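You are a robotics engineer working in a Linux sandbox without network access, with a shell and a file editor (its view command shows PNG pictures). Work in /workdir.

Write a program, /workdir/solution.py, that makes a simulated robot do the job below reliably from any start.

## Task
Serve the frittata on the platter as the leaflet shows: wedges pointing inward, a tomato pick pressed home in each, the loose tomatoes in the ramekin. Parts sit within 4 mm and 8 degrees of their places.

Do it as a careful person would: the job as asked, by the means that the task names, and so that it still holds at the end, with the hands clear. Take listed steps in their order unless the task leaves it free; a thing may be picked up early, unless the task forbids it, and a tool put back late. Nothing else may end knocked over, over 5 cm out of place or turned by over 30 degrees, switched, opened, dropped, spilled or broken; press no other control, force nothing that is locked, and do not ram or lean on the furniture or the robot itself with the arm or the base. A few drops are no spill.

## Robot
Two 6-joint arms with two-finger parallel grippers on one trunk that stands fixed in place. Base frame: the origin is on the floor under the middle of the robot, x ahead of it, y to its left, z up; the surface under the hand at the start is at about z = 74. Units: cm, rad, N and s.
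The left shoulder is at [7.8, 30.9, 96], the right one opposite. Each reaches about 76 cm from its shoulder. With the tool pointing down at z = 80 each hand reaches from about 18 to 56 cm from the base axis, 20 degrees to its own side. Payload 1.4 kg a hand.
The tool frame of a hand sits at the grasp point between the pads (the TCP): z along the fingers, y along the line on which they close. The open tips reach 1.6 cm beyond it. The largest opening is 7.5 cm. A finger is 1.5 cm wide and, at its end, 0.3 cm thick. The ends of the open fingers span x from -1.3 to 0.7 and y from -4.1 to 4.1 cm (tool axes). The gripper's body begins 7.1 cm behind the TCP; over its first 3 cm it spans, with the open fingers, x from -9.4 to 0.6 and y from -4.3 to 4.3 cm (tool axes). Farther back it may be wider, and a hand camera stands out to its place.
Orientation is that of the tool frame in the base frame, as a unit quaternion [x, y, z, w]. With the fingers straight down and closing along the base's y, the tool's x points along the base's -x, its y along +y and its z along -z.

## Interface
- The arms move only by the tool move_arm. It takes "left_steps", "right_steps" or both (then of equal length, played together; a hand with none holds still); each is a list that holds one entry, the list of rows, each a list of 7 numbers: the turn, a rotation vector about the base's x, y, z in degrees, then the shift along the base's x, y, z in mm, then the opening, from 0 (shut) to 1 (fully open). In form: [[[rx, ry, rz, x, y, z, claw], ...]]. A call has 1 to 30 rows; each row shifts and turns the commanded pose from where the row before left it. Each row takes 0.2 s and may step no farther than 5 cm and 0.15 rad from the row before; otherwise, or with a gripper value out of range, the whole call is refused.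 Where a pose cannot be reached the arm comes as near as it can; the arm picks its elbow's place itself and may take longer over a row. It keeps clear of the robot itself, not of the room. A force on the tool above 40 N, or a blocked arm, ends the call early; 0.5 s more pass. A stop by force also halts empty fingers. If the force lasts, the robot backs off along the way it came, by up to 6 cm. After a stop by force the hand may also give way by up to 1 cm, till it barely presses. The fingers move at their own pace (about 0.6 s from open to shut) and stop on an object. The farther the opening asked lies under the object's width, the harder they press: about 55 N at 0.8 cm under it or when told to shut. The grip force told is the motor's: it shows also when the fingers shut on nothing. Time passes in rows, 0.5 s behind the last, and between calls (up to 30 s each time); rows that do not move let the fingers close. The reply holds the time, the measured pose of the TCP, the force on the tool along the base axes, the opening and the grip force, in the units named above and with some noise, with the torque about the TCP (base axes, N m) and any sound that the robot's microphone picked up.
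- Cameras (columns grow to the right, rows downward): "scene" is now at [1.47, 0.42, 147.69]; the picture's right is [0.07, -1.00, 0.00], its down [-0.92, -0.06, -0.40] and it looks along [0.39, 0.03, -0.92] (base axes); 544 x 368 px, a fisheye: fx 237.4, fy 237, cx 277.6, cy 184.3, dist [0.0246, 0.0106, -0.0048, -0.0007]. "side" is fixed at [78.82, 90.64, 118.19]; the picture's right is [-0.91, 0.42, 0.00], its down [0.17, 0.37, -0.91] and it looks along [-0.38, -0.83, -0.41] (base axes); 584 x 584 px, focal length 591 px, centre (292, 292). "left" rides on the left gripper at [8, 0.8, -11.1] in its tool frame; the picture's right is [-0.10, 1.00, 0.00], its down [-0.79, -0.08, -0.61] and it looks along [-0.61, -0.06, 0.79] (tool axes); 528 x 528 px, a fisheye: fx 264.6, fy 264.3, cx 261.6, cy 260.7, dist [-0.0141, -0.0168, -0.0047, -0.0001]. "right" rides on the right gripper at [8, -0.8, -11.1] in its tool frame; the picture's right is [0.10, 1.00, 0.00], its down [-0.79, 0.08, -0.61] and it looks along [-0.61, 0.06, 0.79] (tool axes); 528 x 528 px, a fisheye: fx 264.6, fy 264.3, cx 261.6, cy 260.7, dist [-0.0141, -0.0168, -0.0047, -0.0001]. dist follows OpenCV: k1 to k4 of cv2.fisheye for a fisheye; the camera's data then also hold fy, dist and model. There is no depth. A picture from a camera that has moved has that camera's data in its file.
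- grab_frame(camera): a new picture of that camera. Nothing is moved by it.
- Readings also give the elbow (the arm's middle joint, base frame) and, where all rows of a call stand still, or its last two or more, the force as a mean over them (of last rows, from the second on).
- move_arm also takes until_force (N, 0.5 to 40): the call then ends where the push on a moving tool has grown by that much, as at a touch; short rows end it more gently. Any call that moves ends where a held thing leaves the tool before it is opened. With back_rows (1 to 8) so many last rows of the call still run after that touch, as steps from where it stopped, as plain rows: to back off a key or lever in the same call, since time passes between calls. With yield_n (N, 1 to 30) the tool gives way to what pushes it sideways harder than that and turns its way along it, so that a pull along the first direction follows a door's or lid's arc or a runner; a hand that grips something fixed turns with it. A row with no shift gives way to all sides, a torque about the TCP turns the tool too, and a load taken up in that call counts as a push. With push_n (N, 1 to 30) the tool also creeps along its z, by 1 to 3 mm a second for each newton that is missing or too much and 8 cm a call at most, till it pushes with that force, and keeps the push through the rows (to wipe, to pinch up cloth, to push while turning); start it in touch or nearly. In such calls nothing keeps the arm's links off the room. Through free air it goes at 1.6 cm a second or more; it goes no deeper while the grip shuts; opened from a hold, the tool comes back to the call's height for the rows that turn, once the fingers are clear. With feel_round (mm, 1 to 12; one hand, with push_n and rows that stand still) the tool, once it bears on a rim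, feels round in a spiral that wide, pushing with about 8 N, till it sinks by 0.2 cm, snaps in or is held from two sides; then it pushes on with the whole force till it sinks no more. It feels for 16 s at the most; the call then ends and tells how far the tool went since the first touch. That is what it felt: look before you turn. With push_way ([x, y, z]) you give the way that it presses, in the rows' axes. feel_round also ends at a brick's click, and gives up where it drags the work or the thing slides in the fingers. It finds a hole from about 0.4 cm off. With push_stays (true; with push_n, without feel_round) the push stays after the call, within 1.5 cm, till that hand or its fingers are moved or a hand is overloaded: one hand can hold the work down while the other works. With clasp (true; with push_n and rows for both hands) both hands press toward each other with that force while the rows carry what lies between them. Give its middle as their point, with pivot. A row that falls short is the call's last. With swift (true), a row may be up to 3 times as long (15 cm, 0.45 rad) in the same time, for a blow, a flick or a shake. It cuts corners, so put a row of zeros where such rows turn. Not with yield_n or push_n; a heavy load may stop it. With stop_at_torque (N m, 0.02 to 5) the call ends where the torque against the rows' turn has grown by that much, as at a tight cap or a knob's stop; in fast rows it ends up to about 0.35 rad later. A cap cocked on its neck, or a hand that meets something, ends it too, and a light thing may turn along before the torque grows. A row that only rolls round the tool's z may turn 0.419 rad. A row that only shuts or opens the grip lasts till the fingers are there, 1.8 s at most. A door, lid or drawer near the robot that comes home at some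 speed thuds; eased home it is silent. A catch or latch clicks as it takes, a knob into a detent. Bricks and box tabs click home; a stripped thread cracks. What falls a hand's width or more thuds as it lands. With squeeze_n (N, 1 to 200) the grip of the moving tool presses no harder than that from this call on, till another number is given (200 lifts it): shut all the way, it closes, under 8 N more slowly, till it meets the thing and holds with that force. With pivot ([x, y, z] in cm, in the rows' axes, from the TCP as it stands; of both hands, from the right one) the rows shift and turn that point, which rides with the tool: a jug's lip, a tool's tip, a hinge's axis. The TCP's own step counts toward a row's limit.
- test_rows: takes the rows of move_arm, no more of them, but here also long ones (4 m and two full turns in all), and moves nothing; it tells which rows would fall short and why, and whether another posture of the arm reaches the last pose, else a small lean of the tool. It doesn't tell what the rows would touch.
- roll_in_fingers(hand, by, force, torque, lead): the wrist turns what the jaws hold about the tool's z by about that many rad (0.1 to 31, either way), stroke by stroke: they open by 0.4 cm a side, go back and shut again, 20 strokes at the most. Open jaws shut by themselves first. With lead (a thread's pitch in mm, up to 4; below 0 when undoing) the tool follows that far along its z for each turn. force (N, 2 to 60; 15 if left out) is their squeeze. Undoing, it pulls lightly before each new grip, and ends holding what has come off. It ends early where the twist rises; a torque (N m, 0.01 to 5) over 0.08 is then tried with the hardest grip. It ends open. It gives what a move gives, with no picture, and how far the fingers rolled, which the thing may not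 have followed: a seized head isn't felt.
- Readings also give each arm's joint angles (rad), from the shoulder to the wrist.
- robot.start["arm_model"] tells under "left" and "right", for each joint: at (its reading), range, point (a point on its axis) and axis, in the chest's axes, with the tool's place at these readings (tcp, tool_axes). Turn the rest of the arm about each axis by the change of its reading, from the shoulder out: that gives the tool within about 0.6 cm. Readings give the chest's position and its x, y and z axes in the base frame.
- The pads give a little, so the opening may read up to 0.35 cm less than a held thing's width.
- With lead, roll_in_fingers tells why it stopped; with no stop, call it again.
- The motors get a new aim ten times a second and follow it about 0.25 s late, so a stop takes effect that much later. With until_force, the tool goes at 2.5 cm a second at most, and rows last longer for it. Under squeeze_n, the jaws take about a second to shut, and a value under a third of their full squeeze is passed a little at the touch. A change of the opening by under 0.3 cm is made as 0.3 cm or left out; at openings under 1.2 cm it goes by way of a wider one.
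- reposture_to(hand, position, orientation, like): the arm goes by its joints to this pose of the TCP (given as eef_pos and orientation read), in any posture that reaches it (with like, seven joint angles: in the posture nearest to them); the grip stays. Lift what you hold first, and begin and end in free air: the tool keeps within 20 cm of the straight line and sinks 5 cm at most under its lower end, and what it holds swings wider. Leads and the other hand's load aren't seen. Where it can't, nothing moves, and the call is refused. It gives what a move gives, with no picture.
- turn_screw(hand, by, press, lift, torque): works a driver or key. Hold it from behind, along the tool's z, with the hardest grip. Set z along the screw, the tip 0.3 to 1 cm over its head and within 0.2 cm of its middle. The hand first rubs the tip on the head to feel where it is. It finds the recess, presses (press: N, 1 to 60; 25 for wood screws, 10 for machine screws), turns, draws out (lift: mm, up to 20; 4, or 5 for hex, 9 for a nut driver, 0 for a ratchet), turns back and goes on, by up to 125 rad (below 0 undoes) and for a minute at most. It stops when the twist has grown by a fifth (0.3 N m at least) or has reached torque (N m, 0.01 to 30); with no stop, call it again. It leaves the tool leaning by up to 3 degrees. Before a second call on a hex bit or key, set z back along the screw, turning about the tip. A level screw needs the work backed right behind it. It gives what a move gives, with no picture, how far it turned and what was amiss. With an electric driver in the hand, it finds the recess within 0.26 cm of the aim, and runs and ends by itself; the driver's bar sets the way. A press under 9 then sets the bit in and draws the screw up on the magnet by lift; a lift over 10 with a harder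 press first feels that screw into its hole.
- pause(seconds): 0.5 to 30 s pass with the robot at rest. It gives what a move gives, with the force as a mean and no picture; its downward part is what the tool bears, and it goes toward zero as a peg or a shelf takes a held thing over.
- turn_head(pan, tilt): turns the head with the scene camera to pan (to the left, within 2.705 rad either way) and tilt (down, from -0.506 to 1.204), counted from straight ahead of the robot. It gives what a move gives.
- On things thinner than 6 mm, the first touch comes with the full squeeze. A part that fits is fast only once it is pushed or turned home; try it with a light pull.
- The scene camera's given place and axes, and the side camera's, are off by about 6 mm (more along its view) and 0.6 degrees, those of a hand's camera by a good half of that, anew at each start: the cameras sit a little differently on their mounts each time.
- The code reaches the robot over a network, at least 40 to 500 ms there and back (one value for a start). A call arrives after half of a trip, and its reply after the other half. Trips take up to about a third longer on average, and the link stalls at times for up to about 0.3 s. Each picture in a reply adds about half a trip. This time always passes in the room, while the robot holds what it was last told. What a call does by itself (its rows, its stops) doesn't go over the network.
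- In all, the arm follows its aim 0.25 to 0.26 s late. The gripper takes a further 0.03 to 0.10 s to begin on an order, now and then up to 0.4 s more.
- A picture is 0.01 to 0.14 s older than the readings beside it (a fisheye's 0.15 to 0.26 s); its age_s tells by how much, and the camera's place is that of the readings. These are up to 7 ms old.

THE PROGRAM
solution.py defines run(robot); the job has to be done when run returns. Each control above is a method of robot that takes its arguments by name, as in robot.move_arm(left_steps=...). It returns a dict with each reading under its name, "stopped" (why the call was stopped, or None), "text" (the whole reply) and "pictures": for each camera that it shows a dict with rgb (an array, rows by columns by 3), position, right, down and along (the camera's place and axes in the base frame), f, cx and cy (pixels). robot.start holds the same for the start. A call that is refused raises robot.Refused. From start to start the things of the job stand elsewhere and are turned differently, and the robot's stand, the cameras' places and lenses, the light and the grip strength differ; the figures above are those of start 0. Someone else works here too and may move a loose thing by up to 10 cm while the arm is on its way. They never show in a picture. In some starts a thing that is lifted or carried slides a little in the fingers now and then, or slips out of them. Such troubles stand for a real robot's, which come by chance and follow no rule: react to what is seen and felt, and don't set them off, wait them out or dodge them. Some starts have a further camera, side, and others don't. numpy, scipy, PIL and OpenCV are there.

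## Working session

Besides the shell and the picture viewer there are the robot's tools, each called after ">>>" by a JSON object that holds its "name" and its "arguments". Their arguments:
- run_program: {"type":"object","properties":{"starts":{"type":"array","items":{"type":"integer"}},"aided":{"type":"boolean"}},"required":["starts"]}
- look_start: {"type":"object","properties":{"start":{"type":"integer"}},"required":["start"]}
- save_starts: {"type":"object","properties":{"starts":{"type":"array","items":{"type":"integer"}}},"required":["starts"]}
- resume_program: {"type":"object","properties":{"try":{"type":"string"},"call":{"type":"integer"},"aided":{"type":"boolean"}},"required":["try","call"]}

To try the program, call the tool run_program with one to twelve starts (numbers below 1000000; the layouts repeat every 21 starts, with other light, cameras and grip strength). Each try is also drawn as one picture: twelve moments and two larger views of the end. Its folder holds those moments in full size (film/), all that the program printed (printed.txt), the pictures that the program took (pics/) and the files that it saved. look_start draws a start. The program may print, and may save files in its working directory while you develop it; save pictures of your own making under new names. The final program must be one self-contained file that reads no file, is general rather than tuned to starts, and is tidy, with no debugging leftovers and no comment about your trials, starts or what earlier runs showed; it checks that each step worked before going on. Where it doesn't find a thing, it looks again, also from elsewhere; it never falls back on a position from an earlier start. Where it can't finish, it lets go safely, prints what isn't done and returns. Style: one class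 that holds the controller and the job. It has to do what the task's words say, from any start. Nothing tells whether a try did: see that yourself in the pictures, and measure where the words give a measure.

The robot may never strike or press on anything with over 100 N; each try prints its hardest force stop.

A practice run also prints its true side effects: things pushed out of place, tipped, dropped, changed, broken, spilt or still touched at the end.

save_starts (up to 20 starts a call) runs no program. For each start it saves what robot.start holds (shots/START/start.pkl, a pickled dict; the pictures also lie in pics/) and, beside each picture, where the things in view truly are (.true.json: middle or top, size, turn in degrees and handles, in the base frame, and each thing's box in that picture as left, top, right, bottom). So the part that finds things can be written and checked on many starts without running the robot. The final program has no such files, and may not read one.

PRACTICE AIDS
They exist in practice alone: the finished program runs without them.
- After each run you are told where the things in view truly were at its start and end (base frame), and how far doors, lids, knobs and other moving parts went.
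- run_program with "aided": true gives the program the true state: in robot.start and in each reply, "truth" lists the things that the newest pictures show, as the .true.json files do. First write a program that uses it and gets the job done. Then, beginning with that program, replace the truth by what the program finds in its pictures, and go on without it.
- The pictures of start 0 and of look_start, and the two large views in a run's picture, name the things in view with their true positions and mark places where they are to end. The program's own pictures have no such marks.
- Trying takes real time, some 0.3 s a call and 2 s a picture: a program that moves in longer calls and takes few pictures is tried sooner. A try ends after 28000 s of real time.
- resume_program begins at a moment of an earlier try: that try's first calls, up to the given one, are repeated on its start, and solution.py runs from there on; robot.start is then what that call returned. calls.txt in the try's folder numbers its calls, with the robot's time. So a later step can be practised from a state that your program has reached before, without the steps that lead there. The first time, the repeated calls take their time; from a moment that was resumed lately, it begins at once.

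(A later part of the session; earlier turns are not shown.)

```bash
cd /workdir; cat src/e_motion.py src/f_look.py
```

```text
# ---------------------------------------------------------------- the controller and the job

HOME = {"left": pose(DOWNWARD, [28, 37, 97]), "right": pose(DOWNWARD, [28, -33, 97])}
# Postures of the survey: the TCP's place, then yaw, bank and tilt in degrees.
SURVEY = {
    "right": [(33, -33, 100, 15, -10, 35), (40, -9, 90, 15, 40, 45), (44, 2, 89, -25, -5, 40), (33, -22, 88, -40, 0, 0),
              (57, -27, 89, 0, -10, 30), (59, -31, 89, 5, -5, 20), (55, -11, 88, 75, 10, 40), (33, 1, 89, 70, -10, 15),
              (48, -33, 91, 70, -10, -25), (48, -22, 87, 110, 0, -20), (33, -34, 88, 50, -10, -15)],
    "left": [(37, 46, 92, 10, 5, 10), (42, 8, 88, 0, -15, 45), (42, 9, 89, 65, 0, -20), (38, 18, 87, 40, 0, -25),
             (57, 20, 90, -20, -35, 30), (54, 40, 98, 0, -5, 25), (49, 42, 93, -25, -20, 30), (30, 46, 92, 0, -30, 35),
             (41, 22, 89, -75, 40, 45), (54, 40, 90, -80, 15, -25), (48, -1, 95, -90, 20, 10)],
}
ORDER = ("ramekin", "tomato", "wedge", "pick")
PATIENCE = 14
MOST_STEPS = 120
GENTLY, FIRMLY, NO_LIMIT = 3, 21, 200
# An order to close farther than this counts as one to shut, with the full squeeze.
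LEAST_GAP = 0.17


def survey_poses(arm):
    return [pose(tool_rotation(*deg(row[3:])), row[:3]) for row in SURVEY[arm.name]]


class FrittataServer:
    """Drives both arms and does the job. A step that goes wrong raises RuntimeError and is tried anew."""

    def __init__(self, robot):
        self.robot, self.reply = robot, robot.start
        self.left, self.right = self.arms = [read_arm(robot.start, hand) for hand in HANDS]
        for arm in self.arms:
            arm.command = read_angles(arm, self.read_pose(arm))
            arm.seat = inverse(self.read_pose(arm)) @ camera_pose(robot.start["pictures"][arm.name])
            arm.rival = arm_spheres(self.other(arm), joint_angles(self.other(arm), HOME[self.other(arm).name]))
            arm.midlines = [0.0]
            arm.way, arm.claw, arm.load, arm.held, arm.grip = np.zeros(6), 1.0, None, None, 0.0
            arm.lag, arm.lag_doubt = np.r_[LAG_MEAN.ravel(), np.zeros(6)], np.diag(np.r_[LAG_SPREAD ** 2, np.diag(OFFSET_DOUBT)])
        self.take(robot.start)
        self.scene = Record(things=[], field=distance_field(unknown_heights()), lane=None)
        self.platter, self.lost = None, []
        self.troubled, self.checked, self.failures, self.searches = False, False, Counter(), Counter()

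    # ------------------------------------------------------------ readings and commands

    def read_pose(self, arm):
        return pose(Rotation.from_quat(self.reply[arm.name + "_orientation"]).as_matrix(), self.reply[arm.name + "_eef_pos"])

    def take(self, reply):
        self.reply = reply
        for arm in self.arms:
            arm.reading = read_angles(arm, self.read_pose(arm))
            arm.gap, arm.squeeze = reply[arm.name + "_finger_gap"], reply[arm.name + "_gripper_force"]

    def other(self, arm):
        return self.right if arm is self.left else self.left

    def send(self, arms, commands, **options):
        """Plays a list of commanded joint angles for each arm; tells whether all of it ran."""
        paths = [np.clip([arm.command, *path], np.maximum(arm.low, [-9, -9, 0.05, -9, -9, -9]) + 0.005,
                         arm.high - 0.005) for arm, path in zip(arms, commands)]
        coarse, times = [tool_pose(arm, path) for arm, path in zip(arms, paths)], [0]
        for i in range(len(paths[0]) - 1):
            twists = np.array([twist_to(poses[i], poses[i + 1]) for poses in coarse])
            count = int(max(norm(twists[:, :3]).max() / 0.125, norm(twists[:, 3:]).max() / 4)) + 1
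            times += list(i + np.arange(1, count + 1) / count)
        paths = [np.stack([np.interp(times, np.arange(len(path)), joint) for joint in path.T], -1) for path in paths]
        for first in range(0, len(times) - 1, 30):
            rows = {}
            for arm, path in zip(arms, paths):
                poses = tool_pose(arm, np.vstack([arm.command, path[first + 1:first + 31]]))
                rows[arm.name + "_steps"] = [[np.r_[np.degrees(step[:3]), 10 * step[3:], arm.claw].tolist()
                                              for step in map(twist_to, poses, poses[1:])]]
            self.take(self.robot.move_arm(**rows, **options))
            short = re.search(r"out of reach.*?row (\d+)", self.reply["text"])
            for arm, path in zip(arms, paths):
                arm.command = path[first:first + 31][int(short[1]) if short else -1]
                arm.lag_doubt[24:, 24:] += OFFSET_DOUBT * bool(short)
            if self.reply["stopped"]:
                self.take_stop()
            if self.reply["stopped"] or short:
                return False
        return True

    def take_stop(self):
        """After a stop the robot counts its rows from where the hands are."""
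        for arm in self.arms:
            arm.command, arm.lag[24:] = arm.reading, 0
            arm.lag_doubt[24:], arm.lag_doubt[:, 24:] = 0, 0
            arm.lag_doubt[24:, 24:] = OFFSET_DOUBT
            if arm.load and "(%s hand): the held thing left" % arm.name in self.reply["stopped"]:
                self.lose_load(arm)

    def follow(self, arms, paths, touching=False, **options):
        """Leads the arms through true joint angles, with commands that allow for their flaws and their friction.

        At the end the joints are eased, or else the next jolt would make them slip on.
        """
        commands, ways = [], []
        for arm, path in zip(arms, paths):
            at, way, steps = true_angles(arm), np.zeros(6), []
            for goal in path:
                moving = (np.abs(goal - at) > 0.002) | (way * (goal - at) > 0)
                way, at = np.where(moving, np.sign(goal - at), way), np.where(moving, goal, at)
                reading, flank = at, np.where(way, way, arm.way)
                for _ in range(2):
                    reading = reading + at - true_angles(arm, reading, flank)
                steps.append(command_for(arm, reading, np.where(way, way, REST_DRIVE * flank)))
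            commands.append(steps + steps[-1:] * 3 + [command_for(arm, reading, REST_DRIVE * flank)])
            ways.append(way)
        arrived = self.send(arms, commands, **options)
        for arm, way, steps in zip(arms, ways, commands):
            arm.way = np.where(way, way, arm.way)
            if arrived and not touching and way.any():
                self.learn_lag(arm, steps[-2], way)
        if not arrived:
            raise RuntimeError(self.reply["stopped"] or "a pose was out of reach")

    @staticmethod
    def learn_lag(arm, command, way):
        """A Kalman step on how far the joints that moved trail their command."""
        terms = lag_terms(arm, arm.reading, way)[way != 0]
        surprise = (command - arm.reading)[way != 0] * 1e3 - terms @ arm.lag
        arm.lag_doubt[24:, 24:] += np.diag([0.02] * 3 + [0.3] * 3)
        spread = terms @ arm.lag_doubt @ terms.T + 6 * np.eye(len(terms))
        if surprise @ np.linalg.solve(spread, surprise) > 60:
            arm.lag_doubt[24:, 24:] += np.diag([20] * 3 + [50] * 3) ** 2
            spread = terms @ arm.lag_doubt @ terms.T + 6 * np.eye(len(terms))
        gain = arm.lag_doubt @ terms.T @ np.linalg.inv(spread)
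        arm.lag += gain @ surprise
        arm.lag_doubt -= gain @ terms @ arm.lag_doubt

    def fingers(self, arm, gap, squeeze=NO_LIMIT):
        arm.claw = min(gap / FULL_GAP, 1.0)
        for _ in range(1 if gap else 2):
            self.send([arm], [[arm.command]], squeeze_n=squeeze)

    def close_on(self, arm, width, force):
        """Closes the fingers by position until they press with this force; tells whether they did so near this width.

        A mere limit on the squeeze can be passed at the touch, by enough to dent food.
        """
        margin, step = 0.2 + 0.2 * width, arm.gap - width + 0.03
        for _ in range(4):
            # The fingers go by whole millimetres, and by three more if that leaves them short of the order.
            self.fingers(arm, max(arm.gap - round(step, 1) + 0.02, LEAST_GAP))
            if arm.squeeze > force or arm.gap < width - margin:
                break
            step = 0.3
        return arm.squeeze > force and abs(arm.gap - width) < margin

    def relax(self, arms):
        """Takes the push out of arms that were sent farther than they got."""
        self.send(arms, [[command_for(arm, arm.reading, REST_DRIVE * arm.way)] * 2 for arm in arms])

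    # ------------------------------------------------------------ moves

    def swing(self, arm, *stations):
        """Goes through postures by the joints. What a picture told of the hand's own place holds only nearby."""
        if np.abs(stations[-1] - arm.reading).max() > 0.4:
            arm.slack = np.zeros(6)
        path, pace = [true_angles(arm)], 0.06 if arm.load else 0.09
        for station in stations:
            start = path[-1]
            path += [start + t * (station - start) for t in eased(int(4 + np.abs(station - start).max() / pace))]
        self.follow([arm], [path[1:]])

    def line(self, arm, goal, pace=1.2, **options):
        """Leads the tool straight to a pose."""
        start = true_pose(arm)
        twist = twist_to(start, goal)
        count = int(max(6, 2 + norm(twist[3:]) / pace, 2 + norm(twist[:3]) / 0.06))
        self.follow([arm], [joint_angles(arm, np.array([nudged(start, t * twist) for t in eased(count)]))], **options)

    def settle(self, arm, goal, tolerance=0.12, point=PAD, tries=4, **options):
        """Brings a point of the tool to where it is in this pose, with less heed to its height."""
        for _ in range(tries):
            q = true_angles(arm)
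            lack = norm((apply(goal, point) - apply(tool_pose(arm, q), point)) * [1, 1, 0.5])
            step = trim(arm, q, goal, point)
            if lack < tolerance or not step.any():
                return
            if lack > 0.6:
                self.line(arm, goal, **options)
            else:
                self.follow([arm], [q + np.outer(eased(6), step)], **options)

    def descend(self, arm, goal, height=1.6):
        self.settle(arm, backed(goal, height), 0.2, tries=2)
        self.settle(arm, goal)

    def rise(self, arm):
        self.line(arm, raised(arm, true_pose(arm), HOVER), touching=True)

    def hover(self, arm, goal):
        self.travel(arm, joint_angles(arm, raised(arm, goal, HOVER)))

    def travel(self, arm, goal, meeting=False):
        """Goes to a posture by a way that keeps clear of everything; the other arm makes way."""
        start, other = true_angles(arm), self.other(arm)
        stations = plan_way(self.scene, arm, start, goal, arm.gap if arm.load else arm.claw * FULL_GAP)
        between = apart(arm_spheres(arm, postures(start, stations)), arm_spheres(other, true_angles(other)))
        if not meeting and (between.min() < min(7, between[0] - 0.5) or between[-1] < 10):
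            self.park(other)
        self.swing(arm, *stations)

    def park(self, arm):
        if norm(pos(true_pose(arm)) - pos(HOME[arm.name])) > 3:
            self.travel(arm, joint_angles(arm, HOME[arm.name]), meeting=True)

    # ------------------------------------------------------------ looking

    def all(self, *kinds, home=None):
        return [thing for thing in self.scene.things if thing.kind in kinds and home in (None, thing.home)]

    def look(self, arm):
        view = make_view(self.robot.grab_frame(camera=arm.name)["pictures"][arm.name], arm, self.other(arm))
        arm.reading = view.reading
        return view

    def survey(self):
        """Looks over the whole table, finds the things, maps all else and calibrates the arms."""
        views, things = [], self.scene.things
        for arm in self.arms:
            if things:
                self.park(arm)
            self.swing(arm, joint_angles(arm, HOME[arm.name]))
        for shift in (0, 3, -3)[:1 if things else 3]:
            for arm in self.arms:
                for tool in survey_poses(arm):
                    self.swing(arm, joint_angles(arm, shifted(tool, [-abs(shift), shift, abs(shift)])))
                    views.append(self.look(arm))
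                self.swing(arm, joint_angles(arm, HOME[arm.name]))
                arm.table = table_colour([view for view in views if view.arm is arm])
            things[:] = still_there(views, things)
            make_out(views, things, self.arms)
            if not any(missing(things, kind) for kind in COUNTS):
                break
        for arm in self.arms:
            arm.flaw_mean, arm.flaw_hold = arm.flaws, 1e6 * np.diag(FLAW_SPREAD ** -2)
        if not self.all("platter"):
            raise RuntimeError("the platter was not found")
        self.platter, self.lost = self.all("platter")[0], []
        align_ribs(views, self.platter, but(things, self.platter))
        self.scene.field = distance_field(map_heights(views, things))
        return views

    def lose(self, thing):
        self.scene.things = but(self.scene.things, thing)
        self.lost.append(thing)

    def lose_load(self, arm):
        arm.load.pose = true_pose(arm) @ arm.held
        self.lost.append(arm.load)
        arm.load = None

    def seek(self, thing):
        """Looks for a lost thing around its last place, and then over the whole table."""
        point, views = np.r_[thing.pose[:2, 3], TABLE + 1], []
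        arm = min(self.arms, key=lambda arm: norm(point - arm.base))
        for count in range(5 if thing.kind != "platter" else 0):
            self.travel(arm, viewpoint(self.scene, arm, point, views, distances=(8, 12) if count < 3 else (14, 18)))
            views.append(self.look(arm))
            if count in (2, 4):
                self.scene.things += find_things(views, self.scene.things)
                if not missing(self.scene.things, thing.kind):
                    return
        self.survey()

    def move_platter(self, frame):
        for thing in [thing for thing in self.scene.things if rides(self.platter, thing)]:
            thing.pose = frame @ inverse(self.platter.pose) @ thing.pose
        self.platter.pose = frame

    def observe(self, arm, focus=(), loose=(), reach=30, felt=False):
        """Takes a picture where the hand is, and fits what it holds, the things in focus and the hand's own place to it."""
        view = self.look(arm)
        if arm.load:
            arm.load.pose = view.tool @ arm.held
        self.refit([view], focus, loose, [arm.load] if arm.load else [], reach, felt)
        arm.slack = view.slack
        if arm.load:
            self.refit_load(arm, view)
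        return view

    def refit_load(self, arm, view):
        """Fits what the hand holds anew, since it may have slid in the fingers."""
        load = arm.load
        load.pose = view.tool @ arm.held
        tie(load, 0.08, 0.08, 0.15, 0.15)
        if load.kind in ("tomato", "pick"):
            # The size of so small a thing tells too little of its distance.
            sight = unit(pos(load.pose) - pos(view.eye))
            load.hold[3:, 3:] += np.outer(sight, sight) / 0.04 ** 2
        adjust([view], [load], (6, 3, 1.5), self.scene.things, reach=16)
        share = load.shown / len(outline(load.parts[0], UP * 99)[0])
        if share > 0.4 and load.match > 0.6:
            arm.held = inverse(view.tool) @ load.pose
            if share > 0.52 and load.kind != "ramekin":
                arm.midlines.append(off_midline(load, arm.held))
        arm.held = centred(arm, load, arm.held)
        load.pose = view.tool @ arm.held

    def refit(self, views, focus=(), loose=(), others=(), reach=30, felt=False):
        """Fits the things in focus anew, of which the loose ones may be a little off; those around them are landmarks.

        A thing in focus that is not found counts as lost, unless the fingers have just felt it.
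        """
        things, leeway = self.scene.things, 0.03 * len(views) ** 2
        near = [thing for thing in things if among(thing, focus) or any(
            norm(pos(thing.pose) - pos(view.tool)) < 14 + 1.5 * thing.parts[0].size for view in views)]
        before = [thing.pose for thing in near]
        for thing in loose:
            adjust(views, [hold_still(thing, True, leeway)], (5, 2.5), [*others, *but(things, thing)], reach)
        adjust(views, [hold_still(thing, among(thing, loose), leeway) for thing in near], (4, 2, 1.2), [*others, *but(things, *near)],
               arms=[arm for arm in self.arms if any(view.arm is arm for view in views)])
        kept = focus if len(views) > 1 else loose
        if among(self.platter, kept):
            align_ribs(views, self.platter, [*others, *but(things, self.platter)])
        after, gone = [thing.pose for thing in near], [thing for thing in focus if vanished(thing, things) and not felt]
        for thing, frame in zip(near, before):
            thing.pose = frame
        for thing in gone:
            if reach < 30 or not among(thing, loose):
                return self.refit(views, focus, [*but(loose, thing), thing], others)
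            self.lose(thing)
            raise RuntimeError("the %s is not where it was" % thing.kind)
        for thing, frame in sorted(zip(near, after), key=lambda pair: pair[0] is not self.platter):
            if among(thing, kept) and among(thing, focus) and clearly_seen(thing):
                if thing is self.platter:
                    self.move_platter(frame)
                thing.pose = frame

    def inspect(self, arm, thing, count=2):
        """Looks down on a thing from several sides and fits it anew; on the platter also all that is served there."""
        views = []
        for _ in range(count):
            self.travel(arm, viewpoint(self.scene, arm, pos(thing.pose), views))
            views.append(self.look(arm))
        served = [self.platter, *self.all("ramekin", "wedge", home=True)]
        self.refit(views, [thing, *served] if rim_gap(thing, pos(self.platter.pose)) < 0 else [thing], [thing])

    def sight_pick(self, arm):
        """Fits the pick in a hand to the pictures of both hands, at whatever angle it is."""
        views, rivals = [self.look(arm), self.look(self.other(arm))], []
        for angle in tip_angle(arm.held), *deg([25, 45, 65, 90, 115]):
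            for view in views:
                view.slack = np.zeros(6)
                view.tool, view.eye = mounted(view, view.arm.flaws)
            pick = make_thing("pick", views[0].tool @ pose(about(1, angle - tip_angle(arm.held)) @ rot(arm.held), pos(arm.held)))
            adjust(views, [tie(pick, 0.3, 0.3, 0.3, 0.3)], (5, 3, 1.5, 1.2), reach=10, arms=self.arms)
            rivals.append(Record(score=pick.shown * pick.match, held=inverse(views[0].tool) @ pick.pose, slack=views[1].slack))
        best = max(rivals, key=lambda rival: rival.score)
        if best.score < 20:
            raise RuntimeError("the pick is not seen in the hand")
        arm.held, self.other(arm).slack = best.held, best.slack
```

```bash
cd /workdir; cat src/g_handle.py
```

```text
    # ------------------------------------------------------------ handling things

    def take_up(self, grasp):
        """Looks at the thing from above its grasp, goes down, grips it and lifts it."""
        arm, thing, planned = grasp.arm, grasp.thing, grasp.thing.pose
        arm.claw, thing.tries = grasp.gap / FULL_GAP, thing.tries + 1
        self.hover(arm, grasp.tool)
        self.observe(arm, [thing], [thing])
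        tool = shifted(grasp.tool, pos(thing.pose) - pos(planned))
        if norm(twist_to(planned, thing.pose) * [5, 5, 5, 1, 1, 1]) > 1.2:
            self.inspect(arm, thing)
            raise RuntimeError("the %s has shifted" % thing.kind)
        self.descend(arm, tool)
        if not self.close_on(arm, grasp.width, GENTLY + 0.3 if thing.kind == "wedge" else 1.1):
            self.fingers(arm, grasp.gap)
            self.rise(arm)
            self.lose(thing)
            raise RuntimeError("the grip on the %s failed" % thing.kind)
        if thing.kind in ("wedge", "ramekin"):
            # Under a limit on the squeeze, the fingers follow a taper that slides in them.
            self.fingers(arm, 0, GENTLY if thing.kind == "wedge" else FIRMLY)
        self.observe(arm, [thing], [thing], 12, felt=True)
        arm.load, arm.held, arm.grip, thing.home = thing, centred(arm, thing, inverse(true_pose(arm)) @ thing.pose), arm.gap, False
        self.scene.things, thing.origin = but(self.scene.things, thing), thing.pose
        self.rise(arm)

    def choose_release(self, arm, places):
        arm.load.pose = true_pose(arm) @ arm.held
        release = plan_release(self.scene, arm, places())
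        if release is None:
            raise RuntimeError("the %s cannot be set down as it is held" % arm.load.kind)
        return release

    def set_down(self, arm, places, focus=()):
        """Sets what the hand holds on the best of the places, which a function lists, and looks where it came to lie."""
        thing, tips_over = arm.load, on_its_side(arm.load)
        for _ in range(3):
            release = self.choose_release(arm, places)
            if norm(twist_to(true_pose(arm), raised(arm, release.frame @ inverse(arm.held), HOVER)) * [6, 6, 6, 1, 1, 1]) < 2:
                break
            self.hover(arm, release.frame @ inverse(arm.held))
            self.observe(arm, focus)
        local = inverse(self.platter.pose) @ release.frame

        def goal(height):
            return raised(arm, self.platter.pose @ local @ inverse(arm.held), height)

        self.line(arm, goal(1.5))
        if focus:
            self.observe(arm, focus)
        self.settle(arm, goal(0.6), 0.15, pos(arm.held), 2)
        self.line(arm, goal(-0.1), touching=True)
        self.settle(arm, goal(-0.1), 0.15, pos(arm.held), 3, touching=True)
        self.let_go(arm, release.gap)
        thing.pose = shifted(thing.pose, -fall(thing) * UP)
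        if among(self.platter, focus):
            self.inspect(arm, thing)
        elif tips_over:
            self.lose(thing)
        else:
            self.observe(arm, [*focus, thing], [thing], 12)

    def let_go(self, arm, gap):
        arm.load.pose = true_pose(arm) @ arm.held
        self.scene.things.append(arm.load)
        arm.load = None
        self.fingers(arm, gap)
        self.rise(arm)

    def lay_aside(self, arm, user):
        """Lays what the hand holds where it is handy for the arm that is to use it, or else where it was."""
        arm.load.pose, arm.load.tries = true_pose(arm) @ arm.held, arm.load.tries - 1
        spare = spare_places(self.scene, arm, user, arm.load, 30)
        self.set_down(arm, lambda: choice(np.vstack([spare.frames, [arm.load.origin]]), np.r_[spare.costs, 150]))

    def shove(self, arm, wedge, push):
        arm.claw = 0.0
        self.hover(arm, push.start)
        self.observe(arm, [wedge], [wedge])
        self.descend(arm, push.start)
        self.line(arm, push.end, 0.4, touching=True)
        self.line(arm, shifted(true_pose(arm), 0.8 * unit(pos(push.start) - pos(push.end)) + 0.5 * UP), touching=True)
        self.rise(arm)
        wedge.pose = push.after
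        self.lose(wedge)

    def slide_platter(self, goal):
        """Pinches the rim and draws the platter to a place."""
        way, planned = (goal - pos(self.platter.pose)) * [1, 1, 0], pos(self.platter.pose)
        pinches = [pinch for pinch in (plan_slide(self.scene, arm, self.platter, way) for arm in self.arms) if pinch]
        if not pinches:
            raise RuntimeError("the platter's rim cannot be reached")
        pinch = min(pinches, key=lambda pinch: pinch.cost)
        arm, pinch.arm.claw = pinch.arm, RIM_GAP / FULL_GAP
        self.hover(arm, pinch.tool)
        self.observe(arm, [self.platter], [self.platter])
        if norm(pos(self.platter.pose) - planned) > 1:
            raise RuntimeError("the platter has shifted")
        self.descend(arm, shifted(pinch.tool, pos(self.platter.pose) - planned - 0.15 * UP))
        self.fingers(arm, 0, 30)
        start, frame, gone = true_pose(arm), self.platter.pose, 0.0
        try:
            for _ in range(int(norm(way) / 2.5) + 4):
                # Steps are added to the command, so that the soft joints keep the load that they have taken up.
                step = joint_angles(arm, shifted(start, min(gone + 2.5, norm(way)) * unit(way) - 0.2 * UP)) - true_angles(arm)
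                if not 0.15 < arm.gap < 1.4 or not self.send([arm], [arm.command + np.outer(steady(10), step)]):
                    raise RuntimeError("the hand is not on the rim")
                gone = (apply(true_pose(arm), FINGERTIP) - apply(start, FINGERTIP)) @ unit(way)
                self.move_platter(shifted(frame, gone * unit(way)))
                if gone > norm(way) - 0.4:
                    break
        finally:
            self.relax([arm])
            self.fingers(arm, RIM_GAP)
            self.rise(arm)
            self.observe(arm, [self.platter], [self.platter])

    def pivot(self, arm):
        """While one hand holds a pick lightly by its tomato, a fingertip of the other swings its stick downward."""
        helper = self.other(arm)
        tool, rotation = plan_pivot(self.scene, arm, helper)
        self.park(helper)
        self.travel(arm, joint_angles(arm, tool))

        def pegs(angles, backs):
            return joint_angles(helper, peg_poses(true_pose(arm), arm.held, rotation, angles, backs))

        helper.claw, aim = 0.0, TIP_ANGLE
        self.travel(helper, pegs(tip_angle(arm.held) + deg(30), 7)[0], meeting=True)
        self.sight_pick(arm)
        for _ in range(3):
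            side = np.sign(tip_angle(arm.held) - TIP_ANGLE)
            first, last = tip_angle(arm.held) + side * deg(32), aim + side * deg(6)
            self.swing(helper, pegs(first, 2.5)[0])
            self.follow([helper], [np.vstack([pegs(first, [1.6, 0.8, 0.2]), pegs(first + eased(16) * (last - first), 0)])], touching=True)
            self.follow([helper], [pegs(last + side * deg(14), [0, 0, 1, 2.5, 4.5, 6, 7])], touching=True)
            self.fingers(arm, 0, FIRMLY)
            self.sight_pick(arm)
            if abs(tip_angle(arm.held) - TIP_ANGLE) < deg(10):
                return self.park(helper)
            aim -= np.clip(tip_angle(arm.held) - TIP_ANGLE, -0.25, 0.25)
            self.fingers(arm, 0, GENTLY)
        raise RuntimeError("the pick does not turn in the fingers")

    def press(self, arm, force):
        """Adds a downward push at the tip of the held pick; the joints give way as far as it loads them."""
        give = jacobian(arm, arm.reading, apply(arm.held, PICK_TIP))[:3].T @ (-force * UP) / STIFFNESS
        return self.send([arm], [[arm.command + give * step for step in (0.25, 0.5, 0.75, 1, 1, 1)]])

    def enter_hole(self, arm, wedge):
        """Lowers the tip of the held pick into the hole.

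        Where it stalls, it is tried a little nearer and farther. The hole's funnel draws the wedge toward
        a tip that is off, which tells where to aim.
        """
        def goal(height):
            upright = turn_between(rot(true_pose(arm)) @ arm.held[:3, 2], UP) @ rot(true_pose(arm))
            return placed(upright, pos(arm.held), apply(wedge.pose, PICK_SEAT) + height * UP + aim + offset * polar(heading(upright[:, 2])))

        aim = np.zeros(3)
        for offset in (0, -0.2, 0.3, -0.5, 0.6, -0.2, 0.2):
            hole = apply(wedge.pose, HOLE)
            self.line(arm, goal(2.8), touching=True)
            self.observe(arm, [wedge], [wedge])
            aim = np.clip(aim + bool(offset) * (hole - apply(wedge.pose, HOLE)) * [1, 1, 0], -0.4, 0.4)
            self.settle(arm, goal(2.5), 0.1, apply(arm.held, PICK_TIP))
            self.line(arm, goal(0.7), 0.4, touching=True)
            if apply(true_pose(arm), pos(arm.held))[2] < apply(wedge.pose, PICK_SEAT)[2] + 1.3:
                return self.line(arm, goal(-0.1), touching=True)
            self.line(arm, shifted(true_pose(arm), 1.5 * UP), touching=True)
        raise RuntimeError("the pick missed the hole")

    def pierce(self, arm, wedge):
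        """Leads the held pick into the hole of a wedge and presses it home."""
        release = self.choose_release(arm, lambda: pick_places(wedge, arm.held))
        self.hover(arm, shifted(release.frame @ inverse(arm.held), 1.5 * UP))
        self.observe(arm, [wedge], [wedge])
        self.enter_hole(arm, wedge)
        for _ in range(7):
            self.press(arm, 5)
            if "snap" in self.reply["text"] or self.reply["stopped"]:
                break
        snapped = "snap" in self.reply["text"]
        self.relax([arm])
        if not snapped:
            raise RuntimeError("the pick did not go home")
        wedge.pose = shifted(wedge.pose, (apply(true_pose(arm), pos(arm.held)) - apply(wedge.pose, PICK_SEAT)) * [1, 1, 0])
        arm.load, wedge.parts, wedge.home = None, PIERCED_WEDGE, False
        self.true_up(arm, wedge)
        self.fingers(arm, release.gap)
        self.rise(arm)
        self.inspect(arm, wedge)

    def true_up(self, arm, wedge):
        """Drags a wedge to the middle of its slot by its pick, which the hand holds."""
        for _ in range(2):
            self.observe(arm, [wedge], [wedge], 12, felt=True)
            slot, held = nearest_slot(self.platter, wedge), inverse(true_pose(arm)) @ wedge.pose
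            lack = twist_to(wedge.pose, slot) * [0, 0, 1, 1, 1, 0]
            if norm(lack * [0, 0, 2, 1, 1, 0]) < 0.18:
                return
            self.settle(arm, shifted(nudged(wedge.pose, lack), -0.15 * UP) @ inverse(held), 0.1, pos(held), 2, touching=True)
            wedge.pose = nudged(wedge.pose, twist_to(wedge.pose, true_pose(arm) @ held) * [0, 0, 1, 1, 1, 0])
```

```bash
cd /workdir; cat src/h_job.py src/z_run.py; cat dev/wrap_dev.py; cat mk.sh rs.sh lg.sh
```

```text
    # ------------------------------------------------------------ the job

    def best_grasp(self, arm, things, places, limit):
        """A good grasp on one of the things, the nearest first; `places` tells for each where it is to go."""
        options = []
        for thing in things:
            grasp = plan_grasp(self.scene, arm, thing, places(thing), limit)
            if grasp:
                grasp.cost += 1.5 * thing.tries
                options.append(grasp)
                if grasp.cost < 1.5:
                    break
        return min(options, key=lambda grasp: grasp.cost, default=None)

    def fetch(self, arm, kind, places):
        """Takes up a thing of this kind; where none can be taken as it lies, makes one handier and returns nothing."""
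        things = sorted(self.all(kind, home=False), key=lambda thing: norm(pos(thing.pose) - pos(self.platter.pose)))
        things = self.strays(kind)[:1] or things
        grasp = self.best_grasp(arm, [thing for thing in things if not on_its_side(thing)], lambda thing: places, 7)
        if grasp is None:
            return self.make_handy(arm, things)
        self.take_up(grasp)
        return grasp.thing

    def make_handy(self, user, things):
        """Moves one of the things to a free place near the arm that is to use it, or else gives one a push."""
        for wedge in filter(on_its_side, things):
            self.find_hole(user, wedge)
        options = []
        for arm in (user, self.other(user)):
            if all(grasp.cost > 3 for grasp in options):
                options += filter(None, [self.best_grasp(arm, things, lambda thing: spare_places(self.scene, arm, user, thing), 20)])
        if options:
            grasp = min(options, key=lambda grasp: grasp.cost)
            self.take_up(grasp)
            return self.lay_aside(grasp.arm, user)
        for thing in things:
            push = plan_shove(self.scene, user, thing) if thing.kind == "wedge" else None
            if push:
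                return self.shove(user, thing, push)
        raise RuntimeError("no %s can be reached" % things[0].kind)

    def find_hole(self, arm, wedge):
        """Looks at both faces of a wedge on its side, and turns its model so that the face with the hole is its top."""
        flips, views = pose(about(0, FLIPS), np.zeros(3)), []
        for face in wedge.pose @ flips:
            self.travel(arm, viewpoint(self.scene, arm, apply(face, HOLE), (), unit(face[:3, 2] + 0.6 * UP), (4, 7)))
            views.append(self.look(arm))
        self.refit(views, [wedge], [wedge])
        depths = [hole_depth(views, face, but(self.scene.things, wedge)) for face in wedge.pose @ flips]
        wedge.pose, wedge.hole_seen = wedge.pose @ flips[np.argmax(depths)], np.ptp(depths) > 0.15

    def clear(self, things):
        """Lays one of these things aside; tells whether there was any."""
        for thing in things:
            if thing.tries < 4:
                thing.tries += 1
                self.make_handy(self.left if thing.kind == "wedge" else self.right, [thing])
                return True
        return False

    def bring_platter(self, goal):
        """Takes one step toward having the platter at a place."""
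        lane = np.linspace(pos(self.platter.pose), goal, 12)
        beside = [thing for thing in self.all(*ORDER) if not rides(self.platter, thing)]
        if not self.clear(thing for thing in beside if in_the_way(thing, lane)):
            self.slide_platter(goal)
            for thing in beside:
                if rim_gap(thing, lane) < 0.3:
                    self.lose(thing)

    def strays(self, *kinds):
        """The things of these kinds that lie on or against the platter, but not in their place."""
        return [thing for thing in self.all(*kinds, home=False) if rim_gap(thing, pos(self.platter.pose)) < 0.3]

    def serve(self, kind):
        if not -6 < self.platter.pose[0, 3] - self.scene.lane[-1, 0] < 2.5:
            self.bring_platter(self.scene.lane[-1])
        elif not self.clear(self.strays(*ORDER[ORDER.index(kind) + 1:])):
            getattr(self, "serve_" + kind)()

    def serve_ramekin(self):
        if self.fetch(self.right, "ramekin", ramekin_places(self.platter)):
            self.set_down(self.right, lambda: ramekin_places(self.platter), [self.platter])

    def serve_tomato(self):
        ramekin = self.all("ramekin", home=True)[0]
        if self.fetch(self.right, "tomato", None):
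            self.set_down(self.right, lambda: tomato_places(self.right, self.platter, ramekin, self.all("tomato")), [ramekin])

    def serve_wedge(self):
        """Fills the slot in which a wedge lies amiss, or else the farthest empty one."""
        spots, strays = pos(slots(self.platter)), self.strays("wedge")[:1]
        costs = norm(spots - pos(strays[0].pose)) if strays else -norm(spots - self.left.base)
        for wedge in but(self.all("wedge"), *strays):
            costs[distance_to(wedge, spots) < 2.2] = np.inf

        def places():
            return choice(slots(self.platter)[[costs.argmin()]])

        if np.isinf(costs.min()):
            self.make_handy(self.left, strays)
        elif self.fetch(self.left, "wedge", places()):
            self.set_down(self.left, places, [self.platter])

    def bare_wedges(self):
        return [wedge for wedge in self.all("wedge", home=True) if not pierced(wedge)]

    def serve_pick(self):
        arm = self.right
        wedge = max(self.bare_wedges(), key=lambda wedge: norm(pos(wedge.pose) - arm.base))
        if self.fetch(arm, "pick", None):
            self.pivot(arm)
            self.pierce(arm, wedge)

    def take_stock(self):
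        """Marks what is in its place; a thing is set anew for less than would undo that mark."""
        for pick, wedge in itertools.product(self.all("pick"), self.all("wedge")):
            if norm(pos(pick.pose) - apply(wedge.pose, PICK_SEAT)) < 0.3:
                self.scene.things, wedge.parts = but(self.scene.things, pick), PIERCED_WEDGE
        for kind in ORDER:
            for thing in self.all(kind):
                thing.home = in_place(self.scene.things, self.platter, thing, 0.2 + 0.04 * thing.tries + 0.12 * thing.home)

    def search(self, kind):
        self.searches[kind] += 1
        self.survey()

    def check(self):
        self.inspect(self.right, self.platter, 3)
        self.checked = True

    def next_step(self):
        """The name of the first thing that is still to be done and has not failed too often, and the method for it."""
        self.take_stock()
        ready = {"ramekin": True, "tomato": self.all("ramekin", home=True), "wedge": True, "pick": self.bare_wedges()}
        for kind in ORDER:
            if ready[kind] and self.failures[kind] < PATIENCE:
                if self.all(kind, home=False):
                    return kind, lambda: self.serve(kind)
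                if missing(self.scene.things, kind) and self.searches[kind] < 2:
                    return kind, lambda: self.search(kind)
        return (None, None) if self.checked or self.failures["check"] >= PATIENCE else ("check", self.check)

    def recover(self):
        """Frees the hands after a step went wrong, and looks for whatever got lost."""
        for arm in self.arms:
            if arm.load and (arm.gap < 0.4 * arm.grip or arm.squeeze < 0.5):
                self.lose_load(arm)
            if not arm.load and arm.squeeze > 0.5 and arm.gap > 0.1:
                self.fingers(arm, arm.gap + 1.4)
            if clearance(self.scene, arm, true_angles(arm)[None], arm.gap, load_points(arm))[0] < 1.5:
                self.rise(arm)
        for arm in self.arms:
            if arm.load:
                self.lay_aside(arm, arm)
        while self.lost:
            thing = self.lost.pop()
            if missing(self.scene.things, thing.kind):
                self.seek(thing)

    def step(self):
        """Does the next step; tells whether there was one."""
        name = "recovery"
        try:
            if self.failures[name] < PATIENCE and (self.troubled or self.lost):
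                self.recover()
            self.troubled = False
            name, action = (None, None) if any(arm.load for arm in self.arms) else self.next_step()
            if name:
                self.checked = False
                action()
        except (RuntimeError, ValueError, self.robot.Refused) as trouble:
            print("trying again:", trouble)
            self.failures[name] += 1
            self.troubled = True
        return name is not None

    def begin(self):
        self.survey()
        self.scene.lane = np.linspace(pos(self.platter.pose), workplace(self.scene, self.arms, self.platter), 12)

    def withdraw(self, arm):
        """Lowers and lets go of whatever the hand still holds, and takes the hand away."""
        try:
            if arm.load:
                height = apply(true_pose(arm), load_points(arm))[:, 2].min() - TABLE
                self.line(arm, shifted(true_pose(arm), -height * UP), touching=True)
                self.let_go(arm, arm.gap + 1.5)
            self.park(arm)
        except (RuntimeError, self.robot.Refused) as trouble:
            print("the %s hand is not clear: %s" % (arm.name, trouble))

    def report(self):
        served = Counter(thing.kind for thing in self.all(*ORDER, home=True))
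        served["pick"] = sum(map(pierced, self.scene.things))
        undone = ["%s (%d of %d)" % (kind, COUNTS[kind] - served[kind], COUNTS[kind]) for kind in ORDER if served[kind] < COUNTS[kind]]
        print("not in place: " + ", ".join(undone) if undone else "the frittata is served")

    def do_job(self):
        try:
            self.begin()
            for _ in range(MOST_STEPS):
                if not self.step():
                    break
        except (RuntimeError, self.robot.Refused) as trouble:
            print("giving up:", trouble)
        for arm in self.arms:
            self.withdraw(arm)
        self.report()


def run(robot):
    FrittataServer(robot).do_job()


import pickle, copy, os, json, time, glob, traceback, sys
np.set_printoptions(precision=2, suppress=True, linewidth=220)
DBG = None
def dbg(*a):
    print(*a, file=DBG, flush=True)
class Counting:
    def __init__(s, robot, n): s.r, s.n, s.start, s.Refused, s.truth, s.clock = robot, n, robot.start, robot.Refused, [], 0
    def __getattr__(s, name):
        f = getattr(s.r, name)
        def call(**k):
            r = f(**k); s.n += 1; s.clock = r.get("clock", s.clock)
            if r.get("truth"): s.truth = r["truth"]
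            for ln in r["text"].split("\n"):
                if name != "grab_frame" and not ln.startswith(('clock', 'left_', 'right_', 'chest', 'head pan', 'left joints allow', 'right joints allow', 'stops so far')): dbg('   TEXT', s.n, ln[:200])
            return r
        return call
def yawd(T): return round(float(np.degrees(heading(T[:3, 0]))), 1)
class Dev(FrittataServer):
    def say(s, *a): dbg('[%d %.0fs]' % (s.robot.n, s.robot.clock), *a)
    def truth_of(s, t):
        m = [u for u in s.robot.truth if u['name'].split()[-1] == t.kind]
        if not m: return ''
        u = min(m, key=lambda u: norm(np.array(u['centre']) - pos(t.pose)))
        return 'true %s %s/%s' % (u['centre'], u['yaw'], u['tilt'])
    def overlay(s, view, tag):
        k = 1.5; im = cv2.resize((255 * (view.rgb[..., ::-1] / 255.) ** .75).astype(np.uint8), None, fx=k, fy=k, interpolation=cv2.INTER_CUBIC)
        for t in s.scene.things + [a.load for a in s.arms if a.load]:
            for part in t.parts:
                P, _ = outline(part, apply(inverse(t.pose), pos(view.eye)))
                for p in project(view, apply(t.pose, P))[::2]: cv2.circle(im, tuple(np.int32((p.clip(-999, 2000) * k - .5) * 16)), 12, (255, 255, 0), -1, cv2.LINE_AA, 4)
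        os.makedirs('ov', exist_ok=True); cv2.imwrite('ov/%04d_%s.jpg' % (s.robot.n, tag), im)
    def observe(s, arm, focus=(), loose=(), *a, **k):
        before = [t.pose for t in focus]; held = arm.held; s.seen = None
        state = copy.deepcopy(dict(arms=s.arms, things=s.scene.things, focus=focus, loose=loose, platter=s.platter))
        try: return super().observe(arm, focus, loose, *a, **k)
        finally:
            v = s.seen; s.overlay(v, arm.name[0])
            os.makedirs('obs', exist_ok=True); pickle.dump((state, arm.name, s.pic, s.robot.truth), open('obs/%04d.pkl' % s.robot.n, 'wb'))
            s.say('  obs', arm.name[0], 'slack', v.slack * 1e3, *['| %s %s %s d%s m%.2f/%d %s' % (t.kind, pos(t.pose), yawd(t.pose), twist_to(b, t.pose) * [57, 57, 57, 1, 1, 1], t.match, t.due, s.truth_of(t)) for t, b in zip(focus, before)],
                  *(['| HELD %s at %s d%s m%.2f/%d b%.0f %s' % (pos(arm.held), pos(true_pose(arm) @ arm.held), twist_to(held, arm.held) * [57, 57, 57, 1, 1, 1], arm.load.match, arm.load.due, np.degrees(tip_angle(arm.held)), s.truth_of(arm.load))] if arm.load else []))
    def inspect(s, arm, thing, *a):
        b = thing.pose; s.views = []
        try: super().inspect(arm, thing, *a)
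        finally:
            for i, v in enumerate(s.views): s.overlay(v, 'i%d' % i)
            L = inverse(s.platter.pose) @ thing.pose; k = (np.floor(heading(pos(L)) / SECTOR) + .5) * SECTOR
            s.say('  INSPECT', thing.kind, 'd', twist_to(b, thing.pose) * [57, 57, 57, 1, 1, 1], 'm%.2f/%d' % (thing.match, thing.due), 'local', pos(L) @ about(2, k) - [9.08, 0, 2.1] if thing.kind == 'wedge' else pos(L), '%.0f' % np.degrees(wrap(heading(L[:3, 0]) - k)), 'platter', pos(s.platter.pose), yawd(s.platter.pose), 'elev', [round(np.degrees(np.arcsin(unit(pos(v.eye) - pos(thing.pose))[2]))) for v in s.views]); s.views = []
    def sight_pick(s, arm):
        b = arm.held; s.views = []; s.pics = []; state = copy.deepcopy(dict(arms=s.arms, things=s.scene.things))
        try: super().sight_pick(arm)
        finally:
            arm.load.pose = s.views[0].tool @ arm.held; v = s.views[1]; v.slack = v.arm.slack; v.tool, v.eye = mounted(v, v.arm.flaws)
            for i, v in enumerate(s.views): s.overlay(v, 's%d' % i)
            os.makedirs('two', exist_ok=True); pickle.dump((state, s.pics, s.robot.truth), open('two/%04d.pkl' % s.robot.n, 'wb'))
            s.say('  SIGHT', pos(arm.held), 'b%.0f->%.0f' % tuple(np.degrees([tip_angle(b), tip_angle(arm.held)])), 'y%.2f' % arm.held[1, 2], 'at', pos(arm.load.pose), 'tilt %.0f' % np.degrees(np.arccos(arm.load.pose[2, 2])), s.truth_of(arm.load), 'hs', v.slack * 1e3)
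    def line(s, arm, goal, *a, **k):
        super().line(arm, goal, *a, **k)
        if arm.load and arm.load.kind == 'pick': s.say('  line lack', pos(goal @ arm.held) - pos(true_pose(arm) @ arm.held), s.reply[arm.name + '_ft_force'])
    def look(s, arm):
        s.pic = s.robot.grab_frame(camera=arm.name)["pictures"][arm.name]; s.pics = getattr(s, 'pics', [])[-4:] + [s.pic]; s.seen = make_view(s.pic, arm, s.other(arm)); arm.reading = s.seen.reading; s.views = getattr(s, 'views', [])[-4:] + [s.seen]; return s.seen
    def follow(s, arms, paths, touching=False, **k):
        pre = [dict(hand=a.name, n=s.robot.n, q0=a.reading, c0=a.command, w0=a.way, t0=true_angles(a), goal=np.array(p)[-1], rows=len(p), touching=touching) for a, p in zip(arms, paths)]
        try: super().follow(arms, paths, touching, **k)
        finally:
            with open('follow.pkl', 'ab') as f:
                for a, d in zip(arms, pre): pickle.dump(dict(d, q1=a.reading, c1=a.command, w1=a.way, t1=true_angles(a), F=s.reply[a.name + '_ft_force'], loads=joint_loads(a, a.reading)), f)
    def send(s, arms, commands, **k):
        r = super().send(arms, commands, **k)
        if getattr(s, 'verbose', 0):
            a = arms[0]; J = jacobian(a, a.reading, FINGERTIP); dq = a.command - a.reading
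            s.say('   send', a.name[0], apply(true_pose(a), FINGERTIP), 'dq', dq * 1e3, 'F', np.linalg.lstsq(J[:3].T, dq * STIFFNESS, rcond=None)[0], s.reply[a.name + '_ft_force'], a.gap)
        return r
    def settle(s, arm, goal, *a, **k):
        n = s.robot.n; super().settle(arm, goal, *a, **k); p = a[1] if len(a) > 1 else PAD; s.say('  settle', arm.name[0], s.robot.n - n, apply(goal, p) - apply(true_pose(arm), p))
    def fingers(s, arm, gap, *a):
        super().fingers(arm, gap, *a); s.say('  fingers %.2f' % gap, *a, (arm.gap, arm.squeeze))
    def find_hole(s, arm, wedge):
        s.views = []
        try: super().find_hole(arm, wedge)
        finally:
            for i, v in enumerate(s.views): s.overlay(v, 'h%d' % i)
            s.say('  HOLE', [hole_depth(s.views, wedge.pose @ pose(about(0, a), np.zeros(3)), but(s.scene.things, wedge)) for a in FLIPS], wedge.hole_seen, wedge.pose[:3, 2], 'm%.2f' % wedge.match)
    def press(s, arm, force):
        r = super().press(arm, force); s.say('  press', s.reply[arm.name + '_ft_force'], apply(true_pose(arm), pos(arm.held))); return r
    def take_up(s, g):
        R = rot(g.tool) @ DOWNWARD; bank = np.arcsin(R[2, 1]); yaw = heading(R[:, 1]) - np.pi / 2; m = (about(2, yaw) @ about(0, bank)).T @ R
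        s.say('TAKE', g.arm.name, g.thing.kind, pos(g.thing.pose), 'gap %.1f cost %.1f' % (g.gap, g.cost), 'ybt', np.degrees([wrap(yaw), bank, np.arctan2(m[2, 0], m[0, 0])]).round(), 'at', apply(inverse(g.thing.pose) @ g.tool, PAD)); super().take_up(g)
    def choose_release(s, arm, places):
        r = super().choose_release(arm, places); s.say('  release', pos(r.frame), yawd(r.frame), 'gap %.1f cost %.1f' % (r.gap, r.cost)); return r
    def tr(s, tag=''):
        s.robot.grab_frame(camera='scene'); T = s.robot.truth; p = [u for u in T if 'platter' in u['name']][0]; a = np.radians(p['yaw'] + 90); out = []
        for u in T:
            d = np.array(u['centre']) - p['centre']
            if 'wedge' in u['name'] and norm(d[:2]) < 13:
                k = int(np.floor((heading(d) - a) / SECTOR)) % 6; mid = (k + .5) * SECTOR + a; out.append((k, *((d @ about(2, mid))[:2] - [9.08, 0]).round(1).tolist(), round(np.degrees(wrap(np.radians(u['yaw']) - mid)))))
        s.say('TR', tag, p['centre'], p['yaw'], sorted(out))
    def save(s):
        for a in s.arms: a.seen = None
        d = {k: v for k, v in vars(s).items() if k not in ('robot', 'seen', 'pic', 'reply', 'views', 'pics')}; d['scene'] = Record(things=s.scene.things, field=None, lane=s.scene.lane); d['reply'] = {k: v for k, v in s.reply.items() if k != 'pictures'}
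        if getattr(s, 'field_id', None) != id(s.scene.field):
            s.field_id = id(s.scene.field); s.field_file = d['field_file'] = os.path.abspath('field%d.npy' % s.robot.n); np.save(s.field_file, s.scene.field.astype(np.float16))
        os.makedirs('ck', exist_ok=True); pickle.dump((s.robot.n, d), open('ck/%04d.pkl' % s.robot.n, 'wb'))
for name in ('pivot', 'pierce', 'true_up', 'slide_platter', 'shove', 'seek', 'survey', 'recover', 'lay_aside', 'set_down', 'park'):
    def make(name):
        def f(s, *a, **k):
            s.say(name.upper()); return getattr(FrittataServer, name)(s, *a, **k)
        return f
    setattr(Dev, name, make(name))
def run(robot):
    global DBG
    DBG = open('dbg.txt', 'w'); cfg = json.load(open('/workdir/dev/cfg.json')); t0 = time.time()
    if robot.start['clock'] > 0.5:
        n, d = pickle.load(open(cfg['resume'], 'rb')); s = Dev.__new__(Dev); vars(s).update(d); s.robot = Counting(robot, n)
        s.checked = False; s.searches = getattr(s, 'searches', Counter())
        s.scene.field = np.load(s.field_file).astype(np.float32); s.field_id = id(s.scene.field)
        for t in s.scene.things: t.parts = PIERCED_WEDGE if pierced(t) else SHAPES[t.kind]
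        for t in s.scene.things: t.hole_seen = False
        for a in s.arms: a.midlines = getattr(a, 'midlines', [0.0])
        for a in s.arms: a.rival = arm_spheres(s.other(a), joint_angles(s.other(a), HOME[s.other(a).name]))
        if n == 48: s.scene.lane = np.linspace(pos(s.platter.pose), workplace(s.scene, s.arms, s.platter), 12)
    else:
        s = Dev(Counting(robot, 0)); s.begin(); s.say('found', {k: len(s.all(k)) for k in COUNTS}, pos(s.platter.pose), yawd(s.platter.pose), s.scene.lane[-1])
    import builtins; old = builtins.print
    def both(*a, **k):
        if 'file' not in k: s.say('PRINT', *a)
        old(*a, **k)
    globals()['print'] = both
    try:
        if cfg.get('script'): exec(open(cfg["script"]).read(), dict(globals(), s=s))
        else:
            for i in range(cfg.get('steps', 200)):
                s.save(); s.say('STEP', i, {k: len(s.all(k, home=True)) for k in ORDER}, sum(map(pierced, s.scene.things)), 'real %.0f' % (time.time() - t0))
                if not s.step(): break
                if sum(s.failures.values()) > cfg.get('fails', 99): break
            s.save(); [s.withdraw(a) for a in s.arms]; s.report(); s.tr('end')
        s.save()
    except Exception:
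        dbg(traceback.format_exc()); old(traceback.format_exc()[-700:])
    old('calls', s.robot.n, [len(s.all(k, home=True)) for k in ORDER[:3]], sum(map(pierced, s.scene.things)), 'real %.0f' % (time.time() - t0))
#!/bin/bash
# mk.sh [wrapper]: builds lib.py (no run) and solution.py
cd /workdir; cat src/[a-y]_*.py > dev/lib.py
if [ -n "$1" ]; then cat dev/lib.py dev/wrap_$1.py > solution.py; else cat dev/lib.py src/z_run.py > solution.py; fi
python -c "import ast;ast.parse(open('solution.py').read())"; wc -l solution.py
#!/bin/bash
# rs.sh RUN CALL [steps] [fails] [script]
cd /workdir; f=$(ls -d runs/$1*/ck/$(printf %04d $2).pkl); echo "{\"resume\":\"/workdir/$f\",\"steps\":${3:-200},\"fails\":${4:-2},\"script\":\"$5\"}" > dev/cfg.json; cat dev/cfg.json; ./mk.sh dev
#!/bin/bash
# lg.sh RUN [from call] [to call] [width]
f=$(ls -d /workdir/runs/$1*/dbg.txt | tail -1)
sed 's/slack \[[^]]*\]//; s/  */ /g; s/\[ /[/g; s/ \]/]/g' $f | awk -v a=${2:-0} -v b=${3:-99999} '{ if (match($0,/^\[[0-9]+/)) n=substr($0,2,RLENGTH-1)+0; if (n>=a && n<=b) print }' | cut -c1-${4:-330}
```

```bash
cd /workdir; sed -n 350,412p src/a_geometry.py
```

```text
    rows += [(x, y, z, 1.2, 0) for x, y, z in zip(*grid(np.linspace(-8.4, -0.2, 6), np.linspace(-3.5, 3.5, 5), [-7.4, -9.3]))]
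    rows += [(-4.4, 0, z, 3.6, 0) for z in (-11.5, -14, -16.5)] + [(x, 0, -12, 1.2, 0) for x in (0, 2, 4, 6)]
    return np.array(rows + [(8.9, y, -12, 1.7, 0) for y in (-0.8, 0.8)])


HAND = hand_spheres()


def hand_points(tool, gap, spheres=HAND):
    return apply(tool, spheres[:, :3] + np.multiply.outer(np.multiply.outer(gap, spheres[:, 4] / 2), [0, 1, 0]))


def true_angles(arm, reading=None, way=None):
    reading, way = (arm.reading, arm.way) if reading is None else (reading, way)
    return reading + joint_flaws(arm.flaws, joint_loads(arm, reading), way) + arm.slack


def true_pose(arm):
    return tool_pose(arm, true_angles(arm))


def hand_parts(tool, gap):
    fingers = [(part, tool @ pose(np.eye(3), [0, side * gap / 2, 0])) for side, part in FINGER_PARTS]
    return fingers + [(part, tool) for part in PALM_PARTS]


def link_spheres(arm, q):
    """Centres and radii of spheres that fill the arm's links."""
    shoulder, elbow, end, wrist, _ = skeleton(arm, q)
    spans = [(shoulder, elbow, (0.4, 0.6, 0.8, 1.0), 5.0), (elbow, end, (0.2, 0.4, 0.6, 0.8), 4.8), (end, wrist, (0, 0.6), 4.2)]
    return (np.stack([a + t * (b - a) for a, b, steps, _ in spans for t in steps], -2),
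            np.array([radius for _, _, steps, radius in spans for _ in steps]))


def arm_spheres(arm, q):
    """A coarse hull of a whole arm, to keep the two arms apart."""
    links, radii = link_spheres(arm, q)
    hand = [[-4.4, 0, -14], [-4.2, 0, -7], [-1, 0, -1], [7, 0, -12]]
    return np.concatenate([links, apply(tool_pose(arm, q), hand)], -2), np.r_[radii, 5, 7.5, 5, 4]


def distance_to(thing, points):
    """Signed distance from points to a thing, good up to a few cm."""
    local = apply(inverse(thing.pose), points)
    if thing.kind in SECTIONS:
        flat, out = np.c_[norm(local[:, :2]), local[:, 2]], []
        for r0, z0, r1, z1, thick in SECTIONS[thing.kind]:
            offset, span = flat - [r0, z0], np.array([r1 - r0, z1 - z0])
            out.append(norm(offset - np.outer(np.clip(offset @ span / (span @ span), 0, 1), span)) - thick)
        if thing.kind == "platter":
            aside = flat[:, 0] * np.sin(wrap(heading(local), SECTOR))
            out.append(norm(np.c_[aside, flat[:, 0] - np.clip(flat[:, 0], 4, 14), np.maximum(flat[:, 1] - 0.95, 0)]) - 0.25)
        return np.min(out, 0)
    return np.min([norm(local - part.middle) - part.radius if part.radius
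                   else (local @ part.planes[:, :3].T + part.planes[:, 3]).max(1) for part in thing.parts], 0)


def parts_of(things):
    return [(part, thing.pose) for thing in things for part in thing.parts]


def corners(thing):
    return np.vstack([part.points for part in thing.parts])
```

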